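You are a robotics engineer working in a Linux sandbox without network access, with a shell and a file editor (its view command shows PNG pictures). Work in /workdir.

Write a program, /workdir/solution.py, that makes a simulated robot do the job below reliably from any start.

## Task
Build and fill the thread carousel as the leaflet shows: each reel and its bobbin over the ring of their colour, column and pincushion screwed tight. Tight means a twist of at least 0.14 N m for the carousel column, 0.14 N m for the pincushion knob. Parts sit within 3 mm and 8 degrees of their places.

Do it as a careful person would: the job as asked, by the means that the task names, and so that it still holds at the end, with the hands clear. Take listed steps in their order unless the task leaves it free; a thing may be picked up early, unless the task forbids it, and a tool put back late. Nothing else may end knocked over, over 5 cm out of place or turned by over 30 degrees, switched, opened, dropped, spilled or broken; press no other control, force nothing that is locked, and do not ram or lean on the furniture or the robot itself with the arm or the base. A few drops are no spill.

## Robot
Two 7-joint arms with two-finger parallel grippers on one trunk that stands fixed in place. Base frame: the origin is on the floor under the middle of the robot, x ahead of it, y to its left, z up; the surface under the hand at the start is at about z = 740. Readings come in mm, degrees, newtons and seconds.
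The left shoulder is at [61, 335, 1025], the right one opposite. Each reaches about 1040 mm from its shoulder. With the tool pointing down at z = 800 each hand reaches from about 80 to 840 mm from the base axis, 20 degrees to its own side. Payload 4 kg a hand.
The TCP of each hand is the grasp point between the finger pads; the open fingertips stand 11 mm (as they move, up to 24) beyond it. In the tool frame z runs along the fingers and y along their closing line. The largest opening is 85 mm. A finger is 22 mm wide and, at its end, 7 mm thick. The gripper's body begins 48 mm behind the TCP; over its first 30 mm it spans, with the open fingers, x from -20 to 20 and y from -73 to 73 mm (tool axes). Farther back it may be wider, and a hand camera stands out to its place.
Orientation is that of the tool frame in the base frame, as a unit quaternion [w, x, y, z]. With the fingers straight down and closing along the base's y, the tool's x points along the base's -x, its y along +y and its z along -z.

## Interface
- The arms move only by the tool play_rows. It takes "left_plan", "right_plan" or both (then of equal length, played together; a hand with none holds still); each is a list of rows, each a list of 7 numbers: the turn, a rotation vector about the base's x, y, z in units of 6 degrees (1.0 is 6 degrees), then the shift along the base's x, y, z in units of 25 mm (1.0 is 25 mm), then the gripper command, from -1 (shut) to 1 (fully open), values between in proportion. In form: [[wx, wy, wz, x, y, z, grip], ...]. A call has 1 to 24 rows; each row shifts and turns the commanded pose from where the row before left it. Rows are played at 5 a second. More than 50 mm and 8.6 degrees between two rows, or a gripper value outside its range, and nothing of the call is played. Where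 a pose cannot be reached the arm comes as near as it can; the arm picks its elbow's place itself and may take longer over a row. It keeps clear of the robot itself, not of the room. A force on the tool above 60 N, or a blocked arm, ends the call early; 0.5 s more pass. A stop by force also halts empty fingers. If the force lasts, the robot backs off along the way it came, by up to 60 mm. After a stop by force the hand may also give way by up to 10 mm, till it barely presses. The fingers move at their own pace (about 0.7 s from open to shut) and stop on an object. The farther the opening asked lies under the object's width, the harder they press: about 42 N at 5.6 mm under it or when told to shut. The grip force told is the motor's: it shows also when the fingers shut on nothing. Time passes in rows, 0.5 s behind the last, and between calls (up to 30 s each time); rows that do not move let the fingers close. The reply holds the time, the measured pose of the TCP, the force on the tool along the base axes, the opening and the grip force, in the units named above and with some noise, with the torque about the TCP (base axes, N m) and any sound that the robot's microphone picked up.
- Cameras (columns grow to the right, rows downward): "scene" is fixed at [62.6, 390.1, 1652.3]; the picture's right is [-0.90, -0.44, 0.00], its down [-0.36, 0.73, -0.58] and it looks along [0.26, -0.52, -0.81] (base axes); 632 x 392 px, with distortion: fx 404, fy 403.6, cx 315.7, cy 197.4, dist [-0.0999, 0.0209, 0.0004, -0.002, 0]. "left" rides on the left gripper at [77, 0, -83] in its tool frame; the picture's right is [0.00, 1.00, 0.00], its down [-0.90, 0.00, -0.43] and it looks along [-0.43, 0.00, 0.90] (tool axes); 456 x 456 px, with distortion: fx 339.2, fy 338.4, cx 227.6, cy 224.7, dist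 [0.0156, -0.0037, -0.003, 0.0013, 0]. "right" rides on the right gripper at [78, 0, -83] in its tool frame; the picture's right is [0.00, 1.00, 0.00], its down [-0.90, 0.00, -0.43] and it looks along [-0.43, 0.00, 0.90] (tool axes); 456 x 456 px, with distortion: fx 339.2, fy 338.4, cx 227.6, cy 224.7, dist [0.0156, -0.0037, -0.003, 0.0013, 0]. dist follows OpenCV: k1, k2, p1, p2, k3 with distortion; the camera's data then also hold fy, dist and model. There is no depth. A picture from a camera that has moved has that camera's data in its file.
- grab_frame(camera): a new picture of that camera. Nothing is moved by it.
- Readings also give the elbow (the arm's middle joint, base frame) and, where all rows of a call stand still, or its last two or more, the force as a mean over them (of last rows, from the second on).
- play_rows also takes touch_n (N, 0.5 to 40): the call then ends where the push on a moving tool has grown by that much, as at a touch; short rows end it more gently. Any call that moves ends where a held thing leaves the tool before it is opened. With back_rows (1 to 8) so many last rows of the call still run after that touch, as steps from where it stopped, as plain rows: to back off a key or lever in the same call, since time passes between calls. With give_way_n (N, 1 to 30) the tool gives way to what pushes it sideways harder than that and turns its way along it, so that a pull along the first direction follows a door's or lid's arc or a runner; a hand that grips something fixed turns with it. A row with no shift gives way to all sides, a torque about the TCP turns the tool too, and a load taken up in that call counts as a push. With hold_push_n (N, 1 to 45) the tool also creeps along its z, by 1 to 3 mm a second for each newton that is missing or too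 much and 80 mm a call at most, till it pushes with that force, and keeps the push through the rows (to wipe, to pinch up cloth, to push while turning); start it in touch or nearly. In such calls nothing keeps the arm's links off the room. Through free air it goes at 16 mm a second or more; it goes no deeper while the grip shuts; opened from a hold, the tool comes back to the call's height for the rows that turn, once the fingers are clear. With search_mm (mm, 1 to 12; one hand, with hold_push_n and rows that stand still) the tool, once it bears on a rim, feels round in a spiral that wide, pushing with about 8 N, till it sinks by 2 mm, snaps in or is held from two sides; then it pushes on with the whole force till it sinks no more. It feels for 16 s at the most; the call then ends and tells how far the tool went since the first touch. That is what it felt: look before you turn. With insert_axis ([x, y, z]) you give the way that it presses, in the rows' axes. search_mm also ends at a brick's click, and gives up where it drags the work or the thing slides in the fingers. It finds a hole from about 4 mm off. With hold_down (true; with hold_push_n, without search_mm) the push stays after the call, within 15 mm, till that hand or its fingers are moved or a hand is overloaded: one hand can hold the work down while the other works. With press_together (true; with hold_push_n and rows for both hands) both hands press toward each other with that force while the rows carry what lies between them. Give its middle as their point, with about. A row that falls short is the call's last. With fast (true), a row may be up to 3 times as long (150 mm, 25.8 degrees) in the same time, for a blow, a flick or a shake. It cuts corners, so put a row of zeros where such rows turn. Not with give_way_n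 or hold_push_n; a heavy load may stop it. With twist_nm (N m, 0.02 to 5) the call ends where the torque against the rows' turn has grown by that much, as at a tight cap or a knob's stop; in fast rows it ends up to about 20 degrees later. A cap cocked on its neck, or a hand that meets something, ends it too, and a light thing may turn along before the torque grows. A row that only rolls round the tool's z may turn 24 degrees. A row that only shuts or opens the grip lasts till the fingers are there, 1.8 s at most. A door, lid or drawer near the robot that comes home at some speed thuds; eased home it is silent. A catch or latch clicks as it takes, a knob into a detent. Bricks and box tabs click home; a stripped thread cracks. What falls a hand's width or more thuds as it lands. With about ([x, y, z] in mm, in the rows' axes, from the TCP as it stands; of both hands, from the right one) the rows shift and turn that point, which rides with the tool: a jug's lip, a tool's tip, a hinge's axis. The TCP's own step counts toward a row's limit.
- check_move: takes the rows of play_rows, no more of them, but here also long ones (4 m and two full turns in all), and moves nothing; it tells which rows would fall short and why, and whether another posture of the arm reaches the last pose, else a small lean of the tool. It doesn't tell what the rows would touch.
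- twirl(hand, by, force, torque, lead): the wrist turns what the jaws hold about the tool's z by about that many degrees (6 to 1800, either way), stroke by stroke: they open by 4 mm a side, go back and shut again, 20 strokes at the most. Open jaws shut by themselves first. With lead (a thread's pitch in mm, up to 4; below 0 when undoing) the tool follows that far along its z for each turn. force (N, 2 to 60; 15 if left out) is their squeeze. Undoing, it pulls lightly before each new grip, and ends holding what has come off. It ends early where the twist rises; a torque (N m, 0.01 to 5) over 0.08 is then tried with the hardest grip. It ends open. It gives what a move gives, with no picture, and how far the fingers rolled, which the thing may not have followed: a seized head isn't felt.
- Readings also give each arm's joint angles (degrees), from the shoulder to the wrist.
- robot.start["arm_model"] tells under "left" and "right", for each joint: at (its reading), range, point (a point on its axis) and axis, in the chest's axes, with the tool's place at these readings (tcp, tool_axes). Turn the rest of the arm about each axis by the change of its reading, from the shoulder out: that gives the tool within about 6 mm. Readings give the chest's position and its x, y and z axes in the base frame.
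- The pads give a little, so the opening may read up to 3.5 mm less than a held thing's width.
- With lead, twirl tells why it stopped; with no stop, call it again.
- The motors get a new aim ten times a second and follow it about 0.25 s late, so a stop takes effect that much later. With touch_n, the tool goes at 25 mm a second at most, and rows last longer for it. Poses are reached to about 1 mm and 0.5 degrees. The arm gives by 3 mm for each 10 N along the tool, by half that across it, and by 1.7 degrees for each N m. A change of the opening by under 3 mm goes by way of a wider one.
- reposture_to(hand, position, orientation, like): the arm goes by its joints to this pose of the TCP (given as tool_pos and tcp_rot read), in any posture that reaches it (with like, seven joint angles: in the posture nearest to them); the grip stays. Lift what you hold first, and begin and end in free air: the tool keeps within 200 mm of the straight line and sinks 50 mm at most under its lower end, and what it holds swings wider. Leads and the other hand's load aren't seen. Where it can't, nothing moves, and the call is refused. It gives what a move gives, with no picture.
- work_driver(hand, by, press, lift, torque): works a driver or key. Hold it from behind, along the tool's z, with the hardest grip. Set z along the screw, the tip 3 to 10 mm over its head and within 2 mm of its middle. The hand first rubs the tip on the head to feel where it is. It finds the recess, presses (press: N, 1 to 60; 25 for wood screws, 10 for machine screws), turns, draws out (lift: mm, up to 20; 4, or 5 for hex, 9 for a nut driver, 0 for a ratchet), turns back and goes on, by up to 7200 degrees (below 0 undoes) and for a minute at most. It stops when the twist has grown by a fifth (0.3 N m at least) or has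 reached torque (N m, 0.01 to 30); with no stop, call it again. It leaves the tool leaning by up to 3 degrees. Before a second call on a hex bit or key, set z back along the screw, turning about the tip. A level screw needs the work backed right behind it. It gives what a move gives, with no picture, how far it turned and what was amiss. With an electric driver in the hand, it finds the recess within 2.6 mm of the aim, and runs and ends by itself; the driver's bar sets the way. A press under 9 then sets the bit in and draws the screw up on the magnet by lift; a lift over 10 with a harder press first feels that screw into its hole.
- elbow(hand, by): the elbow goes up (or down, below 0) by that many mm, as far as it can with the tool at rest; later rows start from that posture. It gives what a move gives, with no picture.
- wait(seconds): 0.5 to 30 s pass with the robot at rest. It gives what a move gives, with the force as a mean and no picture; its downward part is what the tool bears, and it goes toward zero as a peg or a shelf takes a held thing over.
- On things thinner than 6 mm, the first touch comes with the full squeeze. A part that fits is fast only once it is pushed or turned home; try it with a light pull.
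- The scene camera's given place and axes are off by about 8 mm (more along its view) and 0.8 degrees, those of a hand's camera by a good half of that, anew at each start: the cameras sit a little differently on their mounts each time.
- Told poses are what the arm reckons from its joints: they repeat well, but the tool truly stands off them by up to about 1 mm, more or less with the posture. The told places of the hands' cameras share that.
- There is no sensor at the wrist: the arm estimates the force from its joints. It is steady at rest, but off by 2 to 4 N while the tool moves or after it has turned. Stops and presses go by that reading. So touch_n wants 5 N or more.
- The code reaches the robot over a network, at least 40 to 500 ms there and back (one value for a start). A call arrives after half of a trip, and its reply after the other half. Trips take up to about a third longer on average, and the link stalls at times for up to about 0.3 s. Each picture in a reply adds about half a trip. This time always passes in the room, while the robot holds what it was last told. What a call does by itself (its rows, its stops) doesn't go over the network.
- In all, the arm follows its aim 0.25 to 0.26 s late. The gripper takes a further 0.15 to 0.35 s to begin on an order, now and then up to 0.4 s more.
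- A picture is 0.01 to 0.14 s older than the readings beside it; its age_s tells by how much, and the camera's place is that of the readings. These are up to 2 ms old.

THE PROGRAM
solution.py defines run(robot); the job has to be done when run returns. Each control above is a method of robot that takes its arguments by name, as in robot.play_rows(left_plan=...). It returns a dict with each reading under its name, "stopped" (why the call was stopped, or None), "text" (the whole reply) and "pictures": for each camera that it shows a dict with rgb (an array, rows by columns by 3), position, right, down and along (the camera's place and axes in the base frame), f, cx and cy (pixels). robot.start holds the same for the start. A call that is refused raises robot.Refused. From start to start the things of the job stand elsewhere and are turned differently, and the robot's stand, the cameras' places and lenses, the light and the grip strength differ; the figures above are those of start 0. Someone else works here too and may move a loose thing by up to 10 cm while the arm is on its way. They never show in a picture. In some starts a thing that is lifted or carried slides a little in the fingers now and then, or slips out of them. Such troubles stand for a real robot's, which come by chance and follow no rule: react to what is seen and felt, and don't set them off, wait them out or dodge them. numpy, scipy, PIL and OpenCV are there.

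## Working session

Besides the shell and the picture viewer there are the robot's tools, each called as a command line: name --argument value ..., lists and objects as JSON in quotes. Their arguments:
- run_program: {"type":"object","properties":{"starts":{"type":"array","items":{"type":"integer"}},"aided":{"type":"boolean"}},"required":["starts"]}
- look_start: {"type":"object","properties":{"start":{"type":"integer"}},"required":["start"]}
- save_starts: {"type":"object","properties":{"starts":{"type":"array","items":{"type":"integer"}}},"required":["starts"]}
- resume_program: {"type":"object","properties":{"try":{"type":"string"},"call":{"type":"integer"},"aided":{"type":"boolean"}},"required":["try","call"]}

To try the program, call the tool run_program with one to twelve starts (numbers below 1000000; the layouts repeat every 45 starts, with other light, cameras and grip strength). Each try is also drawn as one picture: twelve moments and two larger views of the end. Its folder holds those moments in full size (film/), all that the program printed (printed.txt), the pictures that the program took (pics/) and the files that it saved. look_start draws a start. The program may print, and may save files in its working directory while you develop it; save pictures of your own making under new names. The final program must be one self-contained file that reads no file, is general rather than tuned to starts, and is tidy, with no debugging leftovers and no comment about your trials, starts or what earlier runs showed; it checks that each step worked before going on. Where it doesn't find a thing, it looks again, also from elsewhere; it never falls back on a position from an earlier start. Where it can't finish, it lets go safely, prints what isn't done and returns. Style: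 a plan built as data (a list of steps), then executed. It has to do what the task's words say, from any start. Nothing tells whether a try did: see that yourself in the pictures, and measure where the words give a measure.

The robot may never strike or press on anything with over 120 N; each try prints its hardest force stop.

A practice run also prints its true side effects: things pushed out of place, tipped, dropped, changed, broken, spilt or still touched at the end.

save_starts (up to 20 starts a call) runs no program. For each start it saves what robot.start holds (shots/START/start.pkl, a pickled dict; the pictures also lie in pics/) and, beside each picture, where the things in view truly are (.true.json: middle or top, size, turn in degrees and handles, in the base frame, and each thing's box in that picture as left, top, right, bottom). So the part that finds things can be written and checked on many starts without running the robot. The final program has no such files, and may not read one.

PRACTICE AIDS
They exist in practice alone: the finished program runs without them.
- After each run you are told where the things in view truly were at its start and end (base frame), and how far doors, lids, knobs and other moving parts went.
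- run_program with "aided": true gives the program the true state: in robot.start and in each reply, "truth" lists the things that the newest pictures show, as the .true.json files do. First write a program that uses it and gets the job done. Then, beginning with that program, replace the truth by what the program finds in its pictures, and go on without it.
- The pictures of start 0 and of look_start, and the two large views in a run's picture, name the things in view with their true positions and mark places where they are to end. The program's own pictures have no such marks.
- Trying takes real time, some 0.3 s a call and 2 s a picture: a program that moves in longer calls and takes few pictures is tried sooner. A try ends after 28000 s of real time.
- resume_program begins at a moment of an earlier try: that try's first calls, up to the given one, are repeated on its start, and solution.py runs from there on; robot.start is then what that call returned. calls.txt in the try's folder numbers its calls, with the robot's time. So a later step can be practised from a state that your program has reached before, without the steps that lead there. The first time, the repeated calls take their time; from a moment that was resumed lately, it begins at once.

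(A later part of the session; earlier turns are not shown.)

```bash
cd /workdir; cat src/a_shapes.py src/b_vision.py
```

```text
"""Build and fill the thread carousel. Lengths are in mm, angles in degrees, forces in N."""
import contextlib
import copy
import functools
import itertools
from collections import namedtuple

import cv2
import numpy as np
from scipy.spatial.distance import cdist
from scipy.spatial.transform import Rotation

TABLE = 740.0
MAT = 9.0
COLOURS = ("green", "blue", "red", "yellow")  # the rings, anticlockwise from above
RING_RADIUS = 62.0
STUD_RADIUS = 32.0
UP = np.array([0.0, 0.0, 1.0])


class Mishap(Exception):
    """Something did not go as planned."""


# ---------------------------------------------------------------- geometry

def norm(v):
    return np.sqrt(np.einsum("...i,...i", v, v))


def unit(v):
    return v / np.maximum(norm(v), 1e-9)[..., None]


def turn(vector):
    return Rotation.from_rotvec(vector, degrees=True).as_matrix()


def turn_of(matrix):
    return Rotation.from_matrix(matrix).as_rotvec(degrees=True)


def toward(angle):
    return np.stack([np.cos(np.radians(angle)), np.sin(np.radians(angle)), np.zeros(np.shape(angle))], -1)


def bearing(v):
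    return np.degrees(np.arctan2(v[..., 1], v[..., 0]))


def wrap(angle, period=360):
    return (angle + period / 2) % period - period / 2


def angle_between(a, b):
    return np.degrees(np.arccos(np.clip((unit(a) * unit(b)).sum(-1), -1, 1)))


def aligning(a, b):
    """The least turn that takes one direction to another."""
    return turn(unit(np.cross(a, b)) * angle_between(a, b))


def tilted(direction, tilt):
    """The turn that tips the vertical toward a compass direction."""
    return turn(tilt * toward(direction + 90))


def ramp(value, zero, one):
    return np.clip((value - zero) / (one - zero), 0, 1)


def grid(*axes):
    return np.stack(np.meshgrid(*axes, indexing="ij"), -1).reshape(-1, len(axes))


# ---------------------------------------------------------------- the parts' shapes

class Lathe:
    """A turned body. Each profile point is (radius, height, colour of the face that follows)."""

    def __init__(self, profile, at=(0, 0, 0)):
        self.at = np.array(at, float)
        self.rz = np.array([p[:2] for p in profile], float)
        self.step = np.roll(self.rz, -1, 0) - self.rz
        self.normal = unit(self.step[:, ::-1] * [1, -1])
        paint = [p[2] for p in profile]
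        self.sharp = np.array([paint[i] != paint[i - 1] or self.normal[i] @ self.normal[i - 1] < 0.6
                               for i in range(len(paint))])
        self.low = np.array([0, self.rz[:, 1].min() - 10])
        self.high = self.rz.max(0) + 10
        cells = grid(*(np.arange(a, b + 0.4, 0.25) for a, b in zip(self.low, self.high)))
        mirrored = np.vstack([self.rz, self.rz[::-1] * [-1, 1]]).astype(np.float32)
        depth = [-cv2.pointPolygonTest(mirrored, (r + 0.01, z), True) for r, z in cells.tolist()]
        self.field = np.array(depth, np.float32).reshape(len(np.unique(cells[:, 0])), -1)
        area = (2 * self.rz[:, 0] + self.step[:, 0]) * norm(self.step) * np.pi
        count = int(np.clip(area.sum() / 12, 12, 260))
        spread = (np.arange(count) + 0.5) / count * area.sum()
        face = np.searchsorted(np.cumsum(area), spread)
        share = (spread - np.cumsum(area)[face]) / area[face] + 1
        r, z = (self.rz[face] + share[:, None] * self.step[face]).T
        c, s = np.cos(np.arange(count) * 2.4), np.sin(np.arange(count) * 2.4)
        nr, nz = self.normal[face].T
        self.skin = (np.c_[r * c, r * s, z] + self.at, np.c_[nr * c, nr * s, nz] * area.sum() / count,
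                     np.array(paint)[face])

    def distance(self, points):
        q = points - self.at
        rz = np.stack([np.hypot(q[..., 0], q[..., 1]), q[..., 2]], -1)
        near = np.clip(rz, self.low, self.high)
        cell = ((near - self.low) * 4 + 0.5).astype(int)
        return self.field[cell[..., 0], cell[..., 1]] + norm(rz - near)

    def edges(self, eye, spacing):
        """Points and directions of the creases and contours that face the eye."""
        e = eye - self.at
        r, z = self.rz.T
        counts = np.where(r > 0, np.clip(2 * np.pi * r / spacing, 10, 120), 0).astype(int)
        i = np.repeat(np.arange(len(r)), counts)
        a = np.arange(len(i)) * 2 * np.pi / counts[i]
        c, s = np.cos(a), np.sin(a)
        before, after = (self.normal[j, 0] * (e[0] * c + e[1] * s - r[i]) + self.normal[j, 1] * (e[2] - z[i]) > 0
                         for j in (i - 1, i))
        shown = np.where(self.sharp[i], before | after, before ^ after)
        points, along = np.c_[r[i] * c, r[i] * s, z[i]][shown], np.c_[-s, c, 0 * a][shown]
        nr, nz = self.normal.T
        graze = (r - nz * (e[2] - z) / np.maximum(nr, 0.05)) / max(np.hypot(e[0], e[1]), 1e-6)
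        counts = np.where((nr > 0.05) & (abs(graze) < 1), 2 * np.round(norm(self.step) / spacing), 0).astype(int)
        i = np.repeat(np.arange(len(r)), counts)
        k = np.arange(len(i))
        rr, zz = (self.rz[i] + ((k % counts[i] // 2 * 2 + 1) / counts[i])[:, None] * self.step[i]).T
        a = np.arctan2(e[1], e[0]) + np.arccos(graze[i]) * (-1) ** k
        c, s = np.cos(a), np.sin(a)
        return (np.vstack([points, np.c_[rr * c, rr * s, zz]]) + self.at,
                np.vstack([along, np.c_[-nz[i] * c, -nz[i] * s, nr[i]]]))


class Block:
    """A box that stands on its frame's origin; only its top is looked for."""

    def __init__(self, size, paint):
        self.half = np.array(size) / 2
        self.low, self.high = np.array([0, -10]), np.array([norm(self.half[:2]), size[2]]) + 10
        self.at = np.zeros(3)
        top = grid(np.linspace(-0.8, 0.8, 7), np.linspace(-0.95, 0.95, 11), [2]) * self.half
        self.skin = (top, np.tile(UP, (len(top), 1)), np.array([paint] * len(top)))

    def distance(self, points):
        out = abs(points - self.half * UP) - self.half
        return norm(np.maximum(out, 0)) + np.minimum(out.max(-1), 0)

    def edges(self, eye, spacing):
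        x, y = (np.linspace(-1, 1, int(np.clip(2 * h / spacing, 4, 50))) for h in self.half[:2])
        points = np.vstack([grid(x, [-1, 1], [2]), grid([-1, 1], y, [2])]) * self.half
        return points, np.repeat(np.eye(3)[:2], [2 * len(x), 2 * len(y)], 0)


class Shape:
    """A main body, with details (rings, dots, studs) that repeat every `period` degrees.

    `tilts` are the ways it may come to rest; `grip` is the width at which the fingers take it and the
    stretch of its axis along which they may.
    """

    def __init__(self, body, paint, tilts=(0,), grip=None, details=(), period=0, reversible=False):
        self.bodies = [body, *details]
        self.paint, self.tilts, self.grip = paint, tilts, grip
        self.period, self.reversible = period, reversible
        self.radius, self.height = body.high - 10
        self.can_lie, self.long = any(85 < tilt < 100 for tilt in tilts), self.height > 80

    @property
    def safe_tilt(self):
        """The tilt from which it surely falls back onto its underside."""
        sole = max(r for r, z in self.bodies[0].rz if z < 0.5)
        return min(0.7 * np.degrees(np.arctan2(sole, self.height / 2)), 35)


def make_shapes():
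    foot = Lathe([(0, 0, None), (75, 0, None), (75, 12, "brown"), (66, 18.5, "brown"), (5, 20, None), (5, 56, None),
                  (4, 56.5, None), (4, 67, None), (3, 68, "steel"), (0, 68, None)])
    washer = Lathe([(5.3, 0, "white"), (16, 0, None), (16, 4.7, "white"), (5.3, 4.7, None)])
    large = Lathe([(5.4, 0, "wood"), (82, 0, "wood"), (82, 14, "wood"), (16, 14, "wood"), (16, 29.5, "wood"),
                   (5.4, 29.5, None)])
    rings = []
    for k, colour in enumerate(COLOURS):
        rings.append(Lathe([(0, 13.5, None), (19.3, 14.1, colour), (11.9, 14.1, "wood"), (3.2, 14.1, None),
                            (0, 14.1, None)], RING_RADIUS * toward(90 * k)))
    column = Lathe([(0, 0, "brown"), (13.6, 0, "brown"), (13.6, 9, "brown"), (11.1, 15, "brown"),
                    (12.5, 39, "brown"), (11, 62, "brown"), (13.6, 68, "brown"), (13.6, 73.5, "brown"),
                    (5, 73.5, None), (5, 106, None), (4, 107, None), (4, 117, None), (3, 118, "steel"), (0, 118, None)])
    peg = Lathe([(0, 0, "pale"), (2.1, 0, "pale"), (3, 1.5, "pale"), (3, 82.5, "pale"), (2.1, 84, "pale"),
                 (0, 84, "pale")])
    reel = Lathe([(3.6, 0, "pale"), (5.2, 0, "own"), (12.6, 0, "pale"), (15, 0.3, "pale"), (15, 2.9, "own"),
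                  (14.3, 3.2, "own"), (14.3, 50.8, "own"), (15, 51.1, "pale"), (15, 53.7, "pale"),
                  (12.6, 54, "own"), (5.2, 54, "pale"), (3.6, 54, None)])
    bobbin = Lathe([(3.3, 0, "face"), (10.1, 0, "steel"), (10.1, 1, "own"), (10.1, 10.5, "steel"),
                    (10.1, 11.5, "face"), (3.3, 11.5, None)])
    dots = [Lathe([(0, 0, "own"), (2.2, 0, None), (2.2, 11.5, "own"), (0, 11.5, None)], 6.6 * toward(60 * k))
            for k in range(6)]
    small = Lathe([(5.3, 0, "wood"), (44, 0, "wood"), (44, 8, "wood"), (13, 8, "wood"), (13, 31.7, "wood"),
                   (5.3, 31.7, None)])
    studs = [Lathe([(0, 7, None), (6, 7, None), (6, 8.1, "wood"), (6, 21.5, "wood"), (4.6, 23, "wood"),
                    (0, 23, None)], STUD_RADIUS * toward(120 * k)) for k in range(3)]
    knob = Lathe([(0, 0, None), (4, 0, "brown"), (13, 0, "brown"), (20, 6, "brown"), (20, 16.7, "red"),
                  (20.6, 20.5, "red"), (19.6, 24.8, "red"), (17.4, 28.5, "red"), (12, 32.7, "red"), (6, 35, "red"),
                  (0, 35.5, "red")])
    thimble = Lathe([(8, 0, "white"), (10, 0, "white"), (9.9, 3.2, "blue"), (9.8, 6.7, "white"),
                     (8.5, 21, "white"), (6.7, 24.5, "white"), (0, 24.5, None), (0, 22, None), (6.5, 21, None)])
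    return {
        "mat": Shape(Block((300, 250, MAT), "teal"), "teal"),
        "rack": Shape(Block((28, 220, 16), "brown"), "brown"),
        "foot": Shape(foot, "brown"),
        "washer": Shape(washer, "white", (0, 24), (32, 0, 4.7), reversible=True),
        "large tier": Shape(large, "wood", (0,), (32, 16, 29.5), rings, 360),
        "column": Shape(column, "brown", (0, 90), (27, 62, 73)),
        "peg": Shape(peg, "pale", (0, 90), (6, 56, 83), reversible=True),
        "reel": Shape(reel, "own", (0, 15, 90), (30, 0, 54), reversible=True),
        "bobbin": Shape(bobbin, "own", (0, 37, 65, 90), (20, 0, 11.5), dots, 60, reversible=True),
        "small tier": Shape(small, "wood", (0, 10), (26, 10, 31.7), studs, 120),
        "knob": Shape(knob, "red", (0, 22, 90, 135, 180), (40, 6, 18)),
        "thimble": Shape(thimble, "white", (0, 30, 65, 94, 180), (19, 0, 21)),
    }


SHAPES = make_shapes()


class Thing:
    """A shape at a pose: `t` is the middle of its underside, the third column of `R` its axis."""

    def __init__(self, kind, colour, R, t, score=0.0):
        self.kind, self.colour, self.shape = kind, colour, SHAPES[kind]
        self.R, self.t, self.score = R, np.array(t, float), score

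    def __str__(self):
        return f"{self.colour} {self.kind}" if self.colour else self.kind

    @property
    def axis(self):
        return self.R[:, 2]

    @property
    def tilt(self):
        return angle_between(self.axis, UP)

    @property
    def middle(self):
        return self.point(self.shape.height / 2)

    @property
    def size(self):
        return np.hypot(self.shape.radius, self.shape.height / 2)

    @property
    def skin(self):
        return self.shape.bodies[0].skin[0] @ self.R.T + self.t

    def point(self, height):
        return self.t + height * self.axis

    def at(self, R, t, score=None):
        return Thing(self.kind, self.colour, R, t, self.score if score is None else score)

    def about_middle(self, R, middle):
        return self.at(R, middle - R[:, 2] * self.shape.height / 2)

    def swung(self, vector):
        return self.about_middle(turn(vector) @ self.R, self.middle)

    def placed_by(self, R, t):
        """This thing, given in a frame that has the axes R and the origin t."""
        return self.at(R @ self.R, t + R @ self.t)

    def seen_from(self, R, t):
        return self.at(R.T @ self.R, (self.t - t) @ R)

    def take_pose(self, other):
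        self.R, self.t, self.score = other.R, other.t, other.score

    def distance(self, points):
        local = (points - self.t) @ self.R
        solid = self.shape.bodies if self.kind == "small tier" else self.shape.bodies[:1]
        return np.min([body.distance(local) for body in solid], 0)


def fingertips(gap):
    """How far the fingertips stand beyond the TCP at an opening."""
    return np.interp(gap, [0, 10, 20, 30, 40, 60, 85], [24.1, 24.4, 24.3, 23.5, 22.5, 19.1, 11])


def gripper_boxes(gap):
    """Low and high corners, in tool axes, of the boxes that hold the fingers and the palm."""
    tip, y = fingertips(gap), gap / 2
    finger = np.array([[(-11, y, tip - 38), (11, y + 7, tip)],
                       [(-8, y + 7, tip - 45), (8, y + 13.5, tip - 6)],
                       [(-16, y - 1, tip - 60), (16, y + 17, tip - 37)],
                       [(-15, y + 17, tip - 60), (15, min(y + 38, 75), tip - 42)],
                       [(-20, min(y - 1, 12), -90), (20, 62 + 0.3 * y, tip - 60)]])
    other = np.sort(finger * [1, -1, 1], 1)
    return np.concatenate([finger, other, [[(-14, -25, -100), (14, 25, -47)]]])


# ---------------------------------------------------------------- pictures

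CAMERA_PLACE = np.array([77.2, 0, -83.2])
CAMERA_AXES = np.array([[0, 1, 0], [-0.9028, 0, -0.43], [-0.43, 0, 0.9028]]).T
DEPTHS = np.r_[1:6:1.0, 6:30:2.5, 30:110:6]
ON_LEVEL = (5, 5, 0.02, 0.05, 0.05, 10)  # the slack of a thing that rests on flat ground
ON_AXLE = (4, 4, 0.2, 0.1, 0.1, 5)
FREE = (5, 5, 5, 8, 8, 8)
MARKERS = ("reel", "thimble")  # what shows how a tier is turned
Outline = namedtuple("Outline", "points pixels normals share")


def sample(image, pixels):
    flat = pixels.reshape(-1, 2).astype(np.float32)
    rows = np.zeros((len(flat) // 512 + 1, 512, 2), np.float32)
    rows.reshape(-1, 2)[:len(flat)] = flat
    values = cv2.remap(image, rows, None, cv2.INTER_LINEAR)
    return values.reshape(-1, *image.shape[2:])[:len(flat)].reshape(*pixels.shape[:-1], *image.shape[2:])


class View:
    """A hand camera's picture, with what is needed to compare shapes with it."""

    def __init__(self, picture, tcp, gap):
        self.rgb = picture["rgb"].astype(np.float32)
        self.focal = np.array([picture["f"], picture["fy"]])
        self.centre = np.array([picture["cx"], picture["cy"]])
        self.lens = np.asarray(picture["dist"], float)
        u, _, v = np.linalg.svd(np.stack([picture["right"], picture["down"], picture["along"]], 1))
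        self.tool_R, self.tool_t = u @ v @ CAMERA_AXES.T, np.asarray(tcp, float)
        self.mount(np.zeros(6))
        self.boxes = gripper_boxes(gap) + [[-1.2], [1.2]]
        dx, dy = (cv2.Scharr(self.rgb, -1, a, 1 - a) / 32 for a in (1, 0))
        xx, yy, xy = (dx * dx).sum(2), (dy * dy).sum(2), (dx * dy).sum(2)
        floor = 12 + 0.003 * cv2.blur(self.rgb.max(2), (9, 9)) ** 2
< truncated lines 339-412 >
...s(len(points), bool)
        length, rays = norm(rays), unit(rays)
        for other in others:
            passing = rays @ (other.middle - self.eye)
            chord = other.size ** 2 - norm(other.middle - self.eye) ** 2 + passing ** 2
            near = np.flatnonzero(shown & (chord > 0) & (passing - other.size < length - 1))
            if len(near):
                reach = passing[near, None] + np.sqrt(chord[near, None]) * np.linspace(-1, 1, int(other.size / 2) + 8)
                reach = np.minimum(reach, length[near, None] - 1.5)
                shown[near] = other.distance(self.eye + rays[near, None] * reach[..., None]).min(1) > -0.3
        return shown

    def steps(self, pixels, normals, reach):
        """The colour gradient along each normal, and the offsets at which it is taken."""
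        offsets = np.arange(-reach - 1.5, reach + 1.51, 0.25)
        lines = pixels[:, None] + offsets[:, None] * normals[:, None]
        side = (normals[:, ::-1] * [0.8, -0.8])[:, None]
        profile = sample(self.rgb, np.stack([lines - side, lines, lines + side])).mean(0)
        return norm(profile[:, 6:] - profile[:, :-6]) / 1.5, offsets[3:-3]


def nearest_edge(gradient, offsets, reach):
    """For each row of gradients, the offset and the height of its best peak."""
    inner = gradient[:, 1:-1]
    peaks = inner * (inner >= gradient[:, 2:]) * (inner >= gradient[:, :-2]) * (abs(offsets[1:-1]) <= reach)
    best = (peaks * np.exp(-0.5 * (offsets[1:-1] / reach) ** 2)).argmax(1)
    height = peaks[np.arange(len(best)), best]
    weight = np.maximum(gradient - 0.7 * height[:, None], 0) * (abs(offsets - offsets[best + 1, None]) < 1.2)
    return weight @ offsets / (weight.sum(1) + 1e-9), height


def solve(misfit, x, stiffness, softness, rounds=3):
    """Robust Gauss-Newton: shrink the weighted misfits, while `stiffness` holds x toward zero."""
    for _ in range(rounds):
        r, weight = misfit(x)
        slope = np.stack([misfit(x + d)[0] - r for d in np.eye(len(x)) * 0.01], 1) / 0.01
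        weighted = slope.T * weight / (1 + (r / softness) ** 2)
        x = x - np.linalg.solve(weighted @ slope + stiffness, weighted @ r + stiffness @ x)
    return x


def agreement(grain, pixels, normals):
    """How well the edges at these pixels run square to the normals, summed."""
    wanted = np.c_[normals[:, 0] ** 2 - normals[:, 1] ** 2, 2 * normals[:, 0] * normals[:, 1]]
    return (sample(grain, pixels) * wanted).sum((-1, -2))


def calibrate(views):
    """A camera's error on its mount, from the edges of the open finger pads, and its white."""
    lines = [((11, 49.25, -1), (11, 49.25, -24.5), 14), ((11, 44.16, 6), (11, 44.16, -24.5), 16),
             ((-11, 42.65, 5), (-11, 42.65, -20.5), 14), ((6, 42.65, 11), (-6, 42.65, 11), 8),
             ((11, 44.7, 7.65), (11, 48.2, 7.65), 4), ((11, 44.9, -26.5), (11, 48.5, -26.5), 5),
             ((10, 44.16, -26.5), (6.5, 44.16, -26.5), 3)]
    points = np.vstack([np.linspace(a, b, n) * [1, side, 1] for side in (1, -1) for a, b, n in lines])
    along = np.vstack([np.tile(np.subtract(b, a), (n, 1)) * [1, side, 1] for side in (1, -1) for a, b, n in lines])
    first = views[0]

    def pads(error):
        first.mount(error)
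        return first.across(points @ first.tool_R.T + first.tool_t, along @ first.tool_R.T)

    grain = cv2.GaussianBlur(np.mean([view.grain for view in views], 0), (0, 0), 0.6)
    shifts = grid(np.arange(-51, 52, 1.5), np.arange(-51, 52, 1.5))[:, None]
    trials = []
    for x, z in grid([-7, 0, 7], np.arange(-15, 16, 1.5)):
        pixels, normals = pads(np.array([x, 0, z, 0, 0, 0]))
        scores = agreement(grain, pixels[::2] + shifts, normals[::2])
        trials.append((scores.max(), pixels + shifts[scores.argmax()]))
    goal = max(trials, key=lambda trial: trial[0])[1]
    error = solve(lambda x: ((pads(x)[0] - goal).ravel(), 1), np.zeros(6), np.diag([0, 0, 0, 900, 900, 900]), 50)
    for reach, held in ((4, 9), (3, 9), (2, 1), (2, 0.3)):
        pixels, normals = pads(error)
        steps = [view.steps(pixels, normals, reach) for view in views]
        gradient = np.mean([g / np.maximum(g.max(1, keepdims=True), 12) for g, _ in steps], 0)
        offset, height = nearest_edge(gradient, steps[0][1], reach)
        goal = pixels + offset[:, None] * normals
        error = solve(lambda x: (((pads(x)[0] - goal) * normals).sum(1), height ** 2), error,
                      np.diag([0, 0, 0, held, held, held]), 0.2 * reach)
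    colours = np.vstack([view.rgb[:230:4, ::4].reshape(-1, 3) for view in views])
    colours = colours[(colours.max(1) > 35) & (colours.max(1) < 245)]
    white = np.mean([view.rgb[390:430, np.r_[:30, -30:0]].mean((0, 1)) for view in views], 0)
    for limit in (0.2, 0.12, 0.08):
        balanced = colours / white
        greys = colours[np.ptp(balanced, axis=1) < limit * balanced.max(1)]
        white = np.median(greys / greys.mean(1, keepdims=True), 0)
    return error, white


# ---------------------------------------------------------------- matching shapes with pictures

def unhidden(thing, points, view, others):
    """Which of a thing's own points (in its frame) the view can see."""
    rays = unit((view.eye - thing.t) @ thing.R - points)
    depths = DEPTHS[DEPTHS < 2 * thing.size]
    solid = thing.shape.bodies if thing.kind == "small tier" else thing.shape.bodies[:1]
    free = np.all([body.distance(points[:, None] + rays[:, None] * depths[:, None]).min(1) > -0.3
                   for body in solid], 0)
    shown = free.copy()
    shown[free] = view.shows(points[free] @ thing.R.T + thing.t, others)
    return shown, shown.sum() / max(free.sum(), 1)


def outline(thing, view, others, plain=False):
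    eye = (view.eye - thing.t) @ thing.R
    spacing = max(2.5 / view.scale(thing.middle), thing.size / 18)
    edges = [body.edges(eye, spacing) for body in thing.shape.bodies[:1 if plain else None]]
    points, along = (np.vstack(column) for column in zip(*edges))
    shown, share = unhidden(thing, points, view, others)
    pixels, normals = view.across(points[shown] @ thing.R.T + thing.t, along[shown] @ thing.R.T)
    return Outline(points[shown], pixels, normals, share)


def evidence(thing, view, others, moves, plain):
    """How well the view bears the thing out, after each of these moves; and how much of it shows."""
    line = outline(thing, view, others, plain)
    if len(line.points) < 8:
        return np.zeros(len(moves)), 0
    shifts = (view.project(thing.middle + moves) - view.project(thing.middle))[:, None]
    edges = agreement(view.grain, line.pixels + shifts, line.normals) / len(line.points)
    points, normals, paints = (np.concatenate(column) for column in
                               zip(*(body.skin for body in thing.shape.bodies[:1 if plain else None])))
    weight = (normals * unit((view.eye - thing.t) @ thing.R - points)).sum(1)
    facing = np.flatnonzero(weight > 0)
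    facing = facing[unhidden(thing, points[facing], view, others)[0]]
    pixels, paints, weight = view.project(points[facing] @ thing.R.T + thing.t), paints[facing], weight[facing]
    inside, total = 0, 1e-6
    for paint in set(paints) - {None, "steel"}:
        these = paints == paint
        image = view.paints[thing.colour if paint in ("own", "face") else paint]
        found = sample(image, pixels[these] + shifts) @ weight[these] / weight[these].sum()
        worth = np.sqrt(weight[these].sum())
        inside, total = inside + worth * (np.minimum(3 * found, 1) if paint == "face" else found), total + worth
    hull = cv2.convexHull(line.pixels.astype(np.float32))[:, 0]
    rim = hull + unit(hull - hull.mean(0)) * 4
    spill = sample(view.paints[thing.colour or thing.shape.paint], rim + shifts).mean(1)
    return edges + 0.5 * inside / total - (0.1 if thing.kind == "peg" else 0.3) * spill * line.share ** 4, line.share


def best_move(thing, views, others, moves, plain=False):
    """The thing after the move that suits the views best, with its score."""
    scores, shares = zip(*(evidence(thing, view, others, moves, plain) for view in views))
    total = np.dot(shares, scores) / (sum(shares) + 0.15)
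    return thing.at(thing.R, thing.t + moves[total.argmax()], total.max())


def score(thing, views, others):
    return best_move(thing, views, others, np.zeros((1, 3))).score


def best_of(things):
    return max(things, key=lambda thing: thing.score)


def ranked(things):
    return sorted(things, key=lambda thing: -thing.score)


def level_moves(span, step):
    ticks = np.arange(-(span // step), span // step + 1) * step
    return grid(ticks, ticks, [0])


def refine(thing, views, others, slack, prior=None, axes=np.eye(3), reaches=(3, 2, 1.5)):
    """Fit the pose to the edges. `slack` tells how far it may shift along and turn about `axes`."""
    prior = prior or thing
    stiffness = np.diag(1 / np.square(slack, dtype=float))
    x = np.r_[(thing.middle - prior.middle) @ axes, turn_of(thing.R @ prior.R.T) @ axes]

    def posed(x):
        return prior.about_middle(turn(axes @ x[3:]) @ prior.R, prior.middle + axes @ x[:3])

    for reach in reaches:
        found = []
        for view in views:
            line = outline(posed(x), view, others)
            if len(line.points) >= 8:
                offset, height = nearest_edge(*view.steps(line.pixels, line.normals, reach), reach)
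                weight = height ** 2 / (height ** 2 + 36) * min(1, 60 / len(height)) * 2
                found.append((view, line, line.pixels + offset[:, None] * line.normals, weight))

        def misfit(x):
            trial = posed(x)
            return (np.concatenate([((view.project(line.points @ trial.R.T + trial.t) - goal) * line.normals).sum(1)
                                    for view, line, goal, _ in found]), np.concatenate([f[3] for f in found]))

        if found:
            x = solve(misfit, x, stiffness, 0.4 * reach, 2)
    return best_move(posed(x), views, others, np.zeros((1, 3)))


def best_spin(thing, views, others):
    """Turn a thing about its axis till its rings, dots or studs match."""
    period = thing.shape.period
    if not period:
        return thing
    return best_of(best_move(thing.at(thing.R @ turn(a * UP), thing.t), views, others, level_moves(1, 1))
                   for a in wrap(np.arange(0, period, min(12, 300 / thing.shape.radius)), period))


def best_views(views, point, others, count):
    """The views that show most of the space round a point, the nearest first."""
    probes = point + grid([-14, 0, 14], [-14, 0, 14], [8])
    worth = [view.shows(probes, others).mean() * view.scale(point) for view in views]
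    return [views[i] for i in np.argsort(worth)[::-1][:count] if worth[i] > 0]


def track(thing, views, others, span, slack):
    """The pose of a thing that is known but for a small shift on the level."""
    pixel = 1 / max(view.scale(thing.middle) for view in views)
    return refine(best_move(thing, views, others, level_moves(span, max(pixel, span / 12))), views, others, slack)


def carried_along(rider, tier, moved):
    """Where a thing on a tier comes to be when the tier has shifted and spun."""
    spin = turn(turn_of(moved.R @ tier.R.T) * UP)
    return rider.at(spin @ rider.R, tier.t + (moved.t - tier.t) * [1, 1, 0] + spin @ (rider.t - tier.t))


def track_spin(tier, riders, views, others, start, angles):
    """The pose of a tier that stands about at `start`, and may have spun with its riders by one of these angles."""
    def support(pose):
        group = [pose, *(carried_along(rider, tier, pose) for rider in riders)]
        own, *marks = (best_move(thing, views, others + [t for t in group if t is not thing], level_moves(1, 1)).score
                       for thing in group if thing is pose or thing.kind in MARKERS)
        return own + sum(0.4 * max(mark - 0.4, 0) for mark in marks)

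    def settled(pose):
        return refine(pose, views, others + [carried_along(rider, tier, pose) for rider in riders], ON_AXLE)

    still = settled(start)
    if not tier.shape.period:
        return still
    spun = settled(max((still.swung(angle * UP) for angle in angles), key=support))
    return spun if support(spun) > support(still) + 0.035 else still


def best_lean(thing, hole, views, others):
    """The pose of a thing that stands loosely in a hole."""
    leans = [lean for lean in level_moves(6, 1) if norm(lean) < 5.7]
    rough = best_of(best_move(thing.at(turn(lean), hole), views, others, level_moves(1.4, 0.7)) for lean in leans)
    found = refine(rough, views, others, (1, 1, 0.1, 1, 1, 1), reaches=(2, 1.5))
    return found.at(aligning(UP, found.point(found.shape.height) - hole), hole)


def lift_off(thing, views, others):
    """The pose of a long thing that leans on something, from a lying pose that suits one of the views."""
    eye = max(views, key=lambda view: score(thing, [view], others)).eye
    for step, highest in ((6, 50), (2, 10), (1, 6)):
        ray = unit(eye - thing.middle)
        side = unit(np.cross(ray, thing.axis))
        moves = grid(np.arange(-8, highest, 2), np.arange(-10, 11, 2), [-1.5, 0, 1.5]) @ [ray, thing.axis, side]
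        thing = refine(best_of(best_move(thing.swung(k * step * side), views, others, moves) for k in range(-5, 6)),
                       views, others, FREE)
    return thing


def tumble(thing, views, others):
    """The poses of any kind, close by this one, that suit the views best."""
    def near(trials, step):
        moves = grid(np.arange(-4, 5), np.arange(-4, 5), np.arange(-4, 5, 2)) * max(thing.size * step / 110, 1)
        return ranked(best_move(trial, views, others, moves, plain=True) for trial in trials)

    turns = [tilted(direction, tilt) for tilt in range(0, 91 if thing.shape.reversible else 181, 15)
             for direction in np.arange(0, 360, 15 / max(np.sin(np.radians(tilt)), 0.04))]
    for trial in near((thing.about_middle(R, thing.middle) for R in turns), 15)[:4]:
        for step in (8, 4, 2):
            trial = near((trial.swung(trial.R @ swing) for swing in level_moves(step, step)), step)[0]
        yield refine(best_spin(trial, views, others), views, others, FREE)


def resting(thing, R, spot, floor):
    """The thing with these axes and its middle over a spot, just touching a floor."""
    thing = thing.about_middle(R, np.r_[spot[:2], 0])
    return thing.at(R, thing.t + (floor - thing.skin[:, 2].min()) * UP)


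def rest_poses(thing, spot, floors, tilts):
    """The ways in which the thing may rest at a spot, on floors of these heights."""
    shape = thing.shape
    for tilt in tilts:
        propped = 0 < tilt < 85
        if propped and len(floors) == 1:
            continue
        step = 360 if tilt in (0, 180) else 45 if tilt < 45 else min(30, 500 / shape.height)
        for direction in np.arange(0, 180 if tilt == 90 and shape.reversible else 360, step):
            for floor in floors[:1] if propped else floors:
                yield resting(thing, tilted(direction, tilt), spot, floor)
```

```bash
cd /workdir; sed -n 28,118p src/b_vision.py; cat src/c_bench.py
```

```text
        self.focal = np.array([picture["f"], picture["fy"]])
        self.centre = np.array([picture["cx"], picture["cy"]])
        self.lens = np.asarray(picture["dist"], float)
        u, _, v = np.linalg.svd(np.stack([picture["right"], picture["down"], picture["along"]], 1))
        self.tool_R, self.tool_t = u @ v @ CAMERA_AXES.T, np.asarray(tcp, float)
        self.mount(np.zeros(6))
        self.boxes = gripper_boxes(gap) + [[-1.2], [1.2]]
        dx, dy = (cv2.Scharr(self.rgb, -1, a, 1 - a) / 32 for a in (1, 0))
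        xx, yy, xy = (dx * dx).sum(2), (dy * dy).sum(2), (dx * dy).sum(2)
        floor = 12 + 0.003 * cv2.blur(self.rgb.max(2), (9, 9)) ** 2
        self.grain = cv2.GaussianBlur(np.dstack([xx - yy, 2 * xy]) / (xx + yy + floor)[..., None], (0, 0), 0.8)
        self.paints, self.load = {}, None

    def mount(self, error):
        """Put the camera where it is on its mount: `error` is a shift and a turn in its own axes."""
        axes = self.tool_R @ CAMERA_AXES
        self.R, self.eye = axes @ turn(error[3:]), self.tool_t + self.tool_R @ CAMERA_PLACE + axes @ error[:3]

    def from_tool(self):
        """This view, with the tool's frame as its world."""
        view = copy.copy(self)
        view.R, view.eye = self.tool_R.T @ self.R, (self.eye - self.tool_t) @ self.tool_R
        view.tool_R, view.tool_t, view.load = np.eye(3), np.zeros(3), None
        return view

    def read_colours(self, white):
        glare = ramp(self.rgb[..., 1], 220, 245)
        rgb = (self.rgb / (white + glare[..., None] * (1 - white))).astype(np.float32)
        hue, sat, _ = cv2.split(cv2.cvtColor(cv2.GaussianBlur(rgb, (0, 0), 0.6), cv2.COLOR_RGB2HSV))
        least = rgb.min(2).clip(0, 255).astype(np.uint8)
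        strokes = (np.ones((1, 51)), np.ones((51, 1)), np.eye(37), np.eye(37)[::-1])
        streaks = np.max([cv2.morphologyEx(least, cv2.MORPH_OPEN, k.astype(np.uint8)) for k in strokes], 0)

        def hued(low, high, fade, full):
            off = abs(wrap(hue - (low + high) / 2)) - (high - low) / 2
            return ramp(off, fade, 0) * ramp(sat / (1 - 0.55 * glare), 0.12, full)

        grey = ramp(sat, 0.32, 0.2)
        paints = dict(red=hued(-12, 6, 8, 0.42), yellow=hued(42, 55 + 10 * glare, 7, 0.48),
                      green=hued(100, 155, 18, 0.25), blue=hued(215, 240, 14, 0.3), teal=hued(172, 202, 14, 0.22),
                      wood=hued(27, 39 + 15 * glare, 8, 0.27) * ramp(sat, 0.75, 0.6),
                      brown=hued(8, 24, 10, 0.25) * ramp(sat, 0.75, 0.6),
                      white=grey * ramp(least / (cv2.medianBlur(least, 91) + 6.0), 1.05, 1.35),
                      speck=grey * ramp(least / (streaks + 6.0), 1.03, 1.4))
        paints["pale"] = np.maximum(paints["wood"], ramp(self.rgb[..., 0], 235, 248) * ramp(least, 170, 200))
        paints["bare"] = np.maximum(ramp(sat, 0.27, 0.15), paints["teal"])
        self.paints = {name: image.astype(np.float32) for name, image in paints.items()}

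    def project(self, points):
        q = (points - self.eye) @ self.R
        depth = np.maximum(q[..., 2], 1)
        x, y = np.clip(q[..., 0] / depth, -1.5, 1.5), np.clip(q[..., 1] / depth, -1.5, 1.5)
        k1, k2, p1, p2, k3 = self.lens
        r2 = x * x + y * y
        bulge = 1 + r2 * (k1 + r2 * (k2 + r2 * k3))
        return np.stack([x * bulge + 2 * p1 * x * y + p2 * (r2 + 2 * x * x),
                         y * bulge + p1 * (r2 + 2 * y * y) + 2 * p2 * x * y], -1) * self.focal + self.centre

    def across(self, points, along):
        """Pixels of points on an edge, and the edge's normals in the picture."""
        pixels = self.project(points)
        return pixels, unit(self.project(points + 0.01 * along) - pixels)[:, ::-1] * [-1, 1]

    def scale(self, point):
        return self.focal[0] / max((point - self.eye) @ self.R[:, 2], 30)

    def shows(self, points, others=()):
        """Which points are in the frame, and hidden neither by the fingers nor by other things."""
        pixels = self.project(points)
        u, v = pixels.T
        shown = (u > 3) & (v > 3) & (u < self.rgb.shape[1] - 4) & (v < self.rgb.shape[0] - 4)
        rays = points - self.eye
        low = np.flatnonzero(shown & (v > self.centre[1] - 10))
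        if len(low):
            slopes = 1 / (rays[low] @ self.tool_R + 1e-9).T[:, None]
            a, b = (self.boxes - (self.eye - self.tool_t) @ self.tool_R).transpose(1, 2, 0)[..., None] * slopes
            enter, leave = np.minimum(a, b).max(0), np.maximum(a, b).min(0)
            shown[low] = ~((enter < leave) & (enter < 1) & (leave > 0)).any(0)
        others = [*others, self.load] if self.load else others
        return shown & self.sees_past(points, others) if others else shown

    def sees_past(self, points, others):
        rays = points - self.eye
        shown = np.ones(len(points), bool)
        length, rays = norm(rays), unit(rays)
        for other in others:
            passing = rays @ (other.middle - self.eye)
            chord = other.size ** 2 - norm(other.middle - self.eye) ** 2 + passing ** 2
            near = np.flatnonzero(shown & (chord > 0) & (passing - other.size < length - 1))
            if len(near):
                reach = passing[near, None] + np.sqrt(chord[near, None]) * np.linspace(-1, 1, int(other.size / 2) + 8)


# ---------------------------------------------------------------- the table and what stands on it

CELL = 3.0
CELLS = grid(np.arange(170, 950, CELL), np.arange(-640, 640, CELL), [0]).reshape(260, -1, 3)
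DECKS = {"mat": MAT, "rack": 16, "foot": 20, "large tier": 14, "small tier": 8}  # flat tops that things may lie on
SEEN, DOUBTFUL, SURE = 0.5, 0.75, 0.85  # the scores at which a match counts, is trusted, and ends the search


def cell_of(points):
    index = np.clip((points[..., :2] - CELLS[0, 0, :2]) / CELL + 0.5, 0, np.subtract(CELLS.shape[:2], 1)).astype(int)
    return index[..., 0], index[..., 1]


class Bench:
    """What is known of the table: the mats, the things on it, the leaflet, and where others' things lie.

    The bounds round the leaflet and others' things are drawn wide; `leeway` takes them back for a part close by.
    """

    def __init__(self):
        self.mats, self.things = [], []
        self.leaflet, self.leeway = None, 0
        self.foreign = np.zeros(CELLS.shape[:2])
        self.mounds = np.zeros(CELLS.shape[:2])

    def of_kind(self, kind, colour=None):
        return [t for t in self.things if t.kind == kind and colour in (None, t.colour)]

    def besides(self, *things):
        return [t for t in self.things if t not in things]

    def floors(self, spot, reach, without=None):
        """The heights that the ground may have within reach of a spot."""
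        ring = np.r_[spot[:2], 0] + reach * toward(np.arange(0, 360, 30))
        heights = np.full(len(ring), TABLE)
        for deck in self.mats + self.besides(without):
            if deck.kind in DECKS and deck.tilt < 3:
                top = deck.t[2] + DECKS[deck.kind]
                heights = np.where(deck.distance(ring + (top - 4) * UP) < 0, np.maximum(heights, top), heights)
        return list(np.unique(heights.round(1)))

    def widen(self):
        self.leeway = min(self.leeway + 8, 32)

    def vacant(self, point):
        return (self.foreign[cell_of(point)] <= self.leeway and self.before_leaflet(point) > 8
                and all(t.distance(point) > 2 for t in self.things))

    def settle(self, match, thing):
        """Let a match for a thing rest on what is under it; mark it down if it floats, or sinks into something."""
        skin = match.skin
        gap = min(skin[:, 2].min() - TABLE, *(t.distance(skin).min() for t in self.mats + self.besides(thing)))
        return match.at(match.R, match.t - np.clip(gap, 0, 3) * UP, match.score - 0.25 * ramp(abs(gap), 2.5, 8))

    def mark_foreign(self, area, margin, height):
        """Keep out of an area, and above a mound that rises from `margin` outside its rim."""
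        inset = CELL * (cv2.distanceTransform(area, cv2.DIST_L2, 3) - cv2.distanceTransform(1 - area, cv2.DIST_L2, 3))
        self.foreign = np.maximum(self.foreign, inset)
        self.mounds = np.maximum(self.mounds, TABLE + np.minimum(1.5 * (inset + margin), height))

    def over_mounds(self, points):
        return (points[..., 2] - self.mounds[cell_of(points)]) / 1.8 + self.leeway

    def before_leaflet(self, points):
        """The distance of points from the leaning leaflet; below 0 behind it."""
        foot, facing = self.leaflet
        q = points - foot
        beside = np.maximum(abs(q @ np.cross(UP, facing)) - 300, 0)
        front = q @ facing * np.cos(np.radians(25)) + q[..., 2] * np.sin(np.radians(25))
        return np.max([front, np.where(beside > 0, beside, front), q[..., 2] - 300], 0) + self.leeway


class Plan:
    """The views' colours laid out as seen from above, at one height."""

    def __init__(self, views, height, others=()):
        self.points = (CELLS + height * UP).reshape(-1, 3)
        self.layers = [(view, np.flatnonzero(view.shows(self.points, others))) for view in views]

    def hide(self, thing):
        self.layers = [(view, cells[view.sees_past(self.points[cells], [thing])]) for view, cells in self.layers]

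    @property
    def cover(self):
        cells = np.concatenate([cells for _, cells in self.layers])
        return np.bincount(cells, minlength=len(self.points)).reshape(CELLS.shape[:2])

    def of(self, paint):
        total = np.zeros(len(self.points))
        for view, cells in self.layers:
            total[cells] += sample(view.paints[paint], view.project(self.points[cells]))
        return (total.reshape(CELLS.shape[:2]) / np.maximum(self.cover, 1)).astype(np.float32)

    def spots(self, paint, radius, count):
        """The middles of the clearest patches of this colour and size, on bare ground."""
        def blur(image, size):
            return cv2.GaussianBlur(image, (0, 0), size / CELL)
        colour, seen = self.of(paint), (self.cover > 0).astype(np.float32)
        bare = blur(self.of("bare"), radius + 12) / (blur(seen, radius + 12) + 0.01)
        strength = (blur(colour, 0.55 * radius) - blur(colour, 1.4 * radius)) * ramp(bare, 0.15, 0.45)
        peak = (strength == cv2.dilate(strength, np.ones((7, 7)))) & (strength > 0.01)
        return CELLS[peak][np.argsort(-strength[peak])][:count]


def teal_patches(views):
    """The outlines, on the table, of the patches that may be mats; the largest first."""
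    teal = cv2.morphologyEx((Plan(views, TABLE + MAT).of("teal") > 0.45).astype(np.uint8), cv2.MORPH_OPEN,
                            np.ones((4, 4)))
    contours = sorted(cv2.findContours(teal, cv2.RETR_EXTERNAL, cv2.CHAIN_APPROX_NONE)[0], key=cv2.contourArea)
    return [CELLS[c[:, 0, 1], c[:, 0, 0]] for c in contours[::-1] if cv2.contourArea(c) * CELL ** 2 > 3000]


def find_block(kind, spot, height, views, others, span):
    trials = (best_move(Thing(kind, None, turn(yaw * UP), np.r_[spot[:2], height]), views, others,
                        level_moves(span, 3)) for yaw in np.arange(-14, 15, 2))
    return refine(best_of(trials), views, others, (5, 5, 0.3, 0.02, 0.02, 5), reaches=(5, 3, 2))


def find_leaflet(views, rack):
    """The leaflet's lower edge, behind the rack: a straight line with brighter paper beyond it."""
    best = (-np.inf, None, None)
    for yaw in np.arange(-12, 12.1, 1):
        facing = -toward(yaw)
        lines = grid(np.arange(60, 230, 2), np.arange(-190, 150, 10), [0]) @ turn(yaw * UP).T
        points = lines + np.r_[rack.t[:2], TABLE]
        steps, counts = np.zeros(len(points)), np.zeros(len(points))
        for view in views:
            shown = view.shows(points)
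            paper, ground = (sample(view.rgb, view.project(points[shown] + d * facing)).min(1) + 5 for d in (-2, 4))
            steps[shown] += np.clip(np.log(paper / ground), -0.5, 0.5)
            counts[shown] += 1
        scores = (steps / np.maximum(counts, 1)).reshape(85, -1).mean(1)
        if scores.max() > best[0]:
            best = (scores.max(), np.r_[rack.t[:2], TABLE] - facing * (60 + 2 * scores.argmax()), facing)
    return best[1:]


def find_cloth(plan):
    """The area that the yellow cloth covers."""
    yellow = cv2.morphologyEx((plan.of("yellow") > 0.3).astype(np.uint8), cv2.MORPH_CLOSE, np.ones((3, 3)))
    core = cv2.morphologyEx(yellow, cv2.MORPH_OPEN, cv2.getStructuringElement(cv2.MORPH_ELLIPSE, (9, 9)))
    count, labels, stats, _ = cv2.connectedComponentsWithStats(core)
    if count < 2:
        return core
    heap = (labels == 1 + stats[1:, cv2.CC_STAT_AREA].argmax()).astype(np.uint8)
    for _ in range(5):
        heap |= cv2.dilate(heap, np.ones((3, 3))) & yellow
    return heap | cv2.dilate(heap, np.ones((41, 21))) & (plan.cover == 0)


def find_next_table(plan, rack):
    """The area from where, beyond the rack, the ground turns to wood."""
    share = plan.of("wood").sum(0) / ((plan.cover > 0).sum(0) + 20)
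    edge = CELLS[0, (share > 0.4) & (CELLS[0, :, 1] < rack.t[1]), 1].max(initial=-np.inf)
    return (CELLS[..., 1] <= edge).astype(np.uint8)


def rough_poses(bench, thing, spot, views, span, keep):
    """The few resting poses near a spot that suit the views best."""
    others, pixel = bench.besides(thing), 1 / max(view.scale(spot) for view in views)
    floors = bench.floors(spot, max(thing.size, span) + 8, thing)
    moves = level_moves(span, max(1.5 * pixel, span / 10))
    trials = ranked(best_move(pose, views, others, moves, plain=True)
                    for pose in rest_poses(thing, spot, floors, thing.shape.tilts))
    chosen = trials[:keep] + [t for t in trials[keep:] if t.tilt < 1][:1]
    if thing.shape.long:
        lying = [t for t in chosen if t.tilt > 85]
        lying += [t.swung(180 * UP) for t in lying if not thing.shape.reversible]
        chosen = [t for t in chosen if t.tilt < 85]
        chosen += [best_move(t, views, others, np.arange(-60, 60)[:, None] * t.axis) for t in lying]
    return [best_move(trial, views, others, level_moves(2 * pixel, pixel), plain=True) for trial in chosen]


def locate(bench, thing, spot, views, span, keep=3):
    """The resting pose near a spot that suits the views best."""
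    others, results = bench.besides(thing), []
    for trial in rough_poses(bench, thing, spot, views, span, keep):
        trial = best_spin(trial, views, others)
        if abs(wrap(trial.tilt, 90)) < 1:
            results.append(refine(trial, views, others, ON_LEVEL))
            results[-1].score += 0.02
        if 1 < trial.tilt < 179:
            results.append(refine(trial, views, others, (5, 5, 1.5, 8, 8, 10)))
    return best_of(bench.settle(match, thing) for match in results)


def second_look(bench, thing, matches, views):
    """The best of the matches; or, if that is doubtful, a better one near by in which the thing leans on something."""
    others, matches = bench.besides(thing), ranked(matches)
    best, long = matches[0], thing.shape.long
    for k in range(3):
        if not matches or matches[0].score < 0.2 or best.score > DOUBTFUL and not (long and k == 0 and best.tilt > 20):
            break
        match = matches[0]
        matches = [other for other in matches if norm(other.middle - match.middle) > thing.size]
        near = best_views(views, match.middle, others, 3)
        if len(near) > 1:
            poses = tumble(match, near, others) if not long else (
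                lift_off(t, near, others) for t in rough_poses(bench, thing, match.middle, near, 14, 4) if t.tilt > 85)
            leaning = best_of([best, *(bench.settle(pose, thing) for pose in poses)])
            best = leaning if leaning.score > best.score + (0.02 if long else 0.06) else best
    return best


def find_loose(bench, thing, views, plan):
    """Matches for a loose thing, on the table and the mats, where no other thing is known to be."""
    shape, found = thing.shape, []
    paint = thing.colour or {"white": "speck"}.get(shape.paint, shape.paint)
    spots = plan.spots(paint, max(shape.radius, 8), 60) + (TABLE + 10) * UP
    for spot in itertools.islice(filter(bench.vacant, spots), 8):
        near = best_views(views, spot, bench.things, 3)
        if near:
            match = locate(bench, thing, spot, near, 10 + thing.size / 4)
            if bench.vacant(match.middle):
                found.append(match)
        if found and found[-1].score > SURE:
            break
    return found


def find_fallen(bench, thing, views):
    """Matches for a thing below where it was last known to be, also on top of other things."""
    matches = (locate(bench, thing, spot, views, 22, keep=2) for spot in thing.middle + level_moves(40, 40))
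    return [match for match in matches if bench.vacant(match.middle)]


def find_pegs(rack, views, others):
    """The pegs that stand in the rack."""
    pegs = [Thing("peg", None, np.eye(3), rack.t + rack.R[:, 1] * y) for y in (90, 30, -30, -90)]
    for peg in pegs:
        near = best_views(views, peg.point(70), others, 3)
        peg.take_pose(refine(best_move(peg, near, others, level_moves(5, 1)), near, others,
                             (3, 3, 0.5, 0.5, 0.5, 1)))
    return pegs


LOOSE = [("foot", None), ("large tier", None), ("small tier", None), ("column", None),
         *(("reel", c) for c in COLOURS), ("knob", None), *(("bobbin", c) for c in COLOURS), ("washer", None),
         *[("thimble", None)] * 3]


def read_bench(views):
    """All that these views of the whole table show."""
    bench, patches = Bench(), teal_patches(views)[:2]
    if not patches:
        raise Mishap("the mats are not to be found")
    for patch in patches:
        spot = (patch.min(0) + patch.max(0)) / 2
        bench.mats.append(find_block("mat", spot, TABLE, views, (), 30))
    brown = Plan(views, TABLE + MAT + 16).of("brown")
    bar = cv2.blur(brown, (73, 9)) - cv2.blur(brown, (73, 27))
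    bar *= np.min([mat.distance(CELLS + (TABLE + 4) * UP) for mat in bench.mats], 0) < 0
    rack = find_block("rack", CELLS.reshape(-1, 3)[bar.argmax()], TABLE + MAT, views, (), 15)
    bench.leaflet = find_leaflet(views, rack)
    bench.things = [rack]
    bench.things += find_pegs(rack, views, [rack])
    plan = Plan(views, TABLE + 16, bench.things)
    bench.mark_foreign(find_next_table(plan, rack), -40, 130)
    for kind, colour in LOOSE:
        thing = Thing(kind, colour, np.eye(3), np.zeros(3))
        found = best_of([thing, *find_loose(bench, thing, views, plan)])
        if found.score > SEEN:
            bench.things.append(found)
            plan.hide(found)
        if kind == "knob":
            bench.mark_foreign(find_cloth(plan), 10, 100)
    return bench
```

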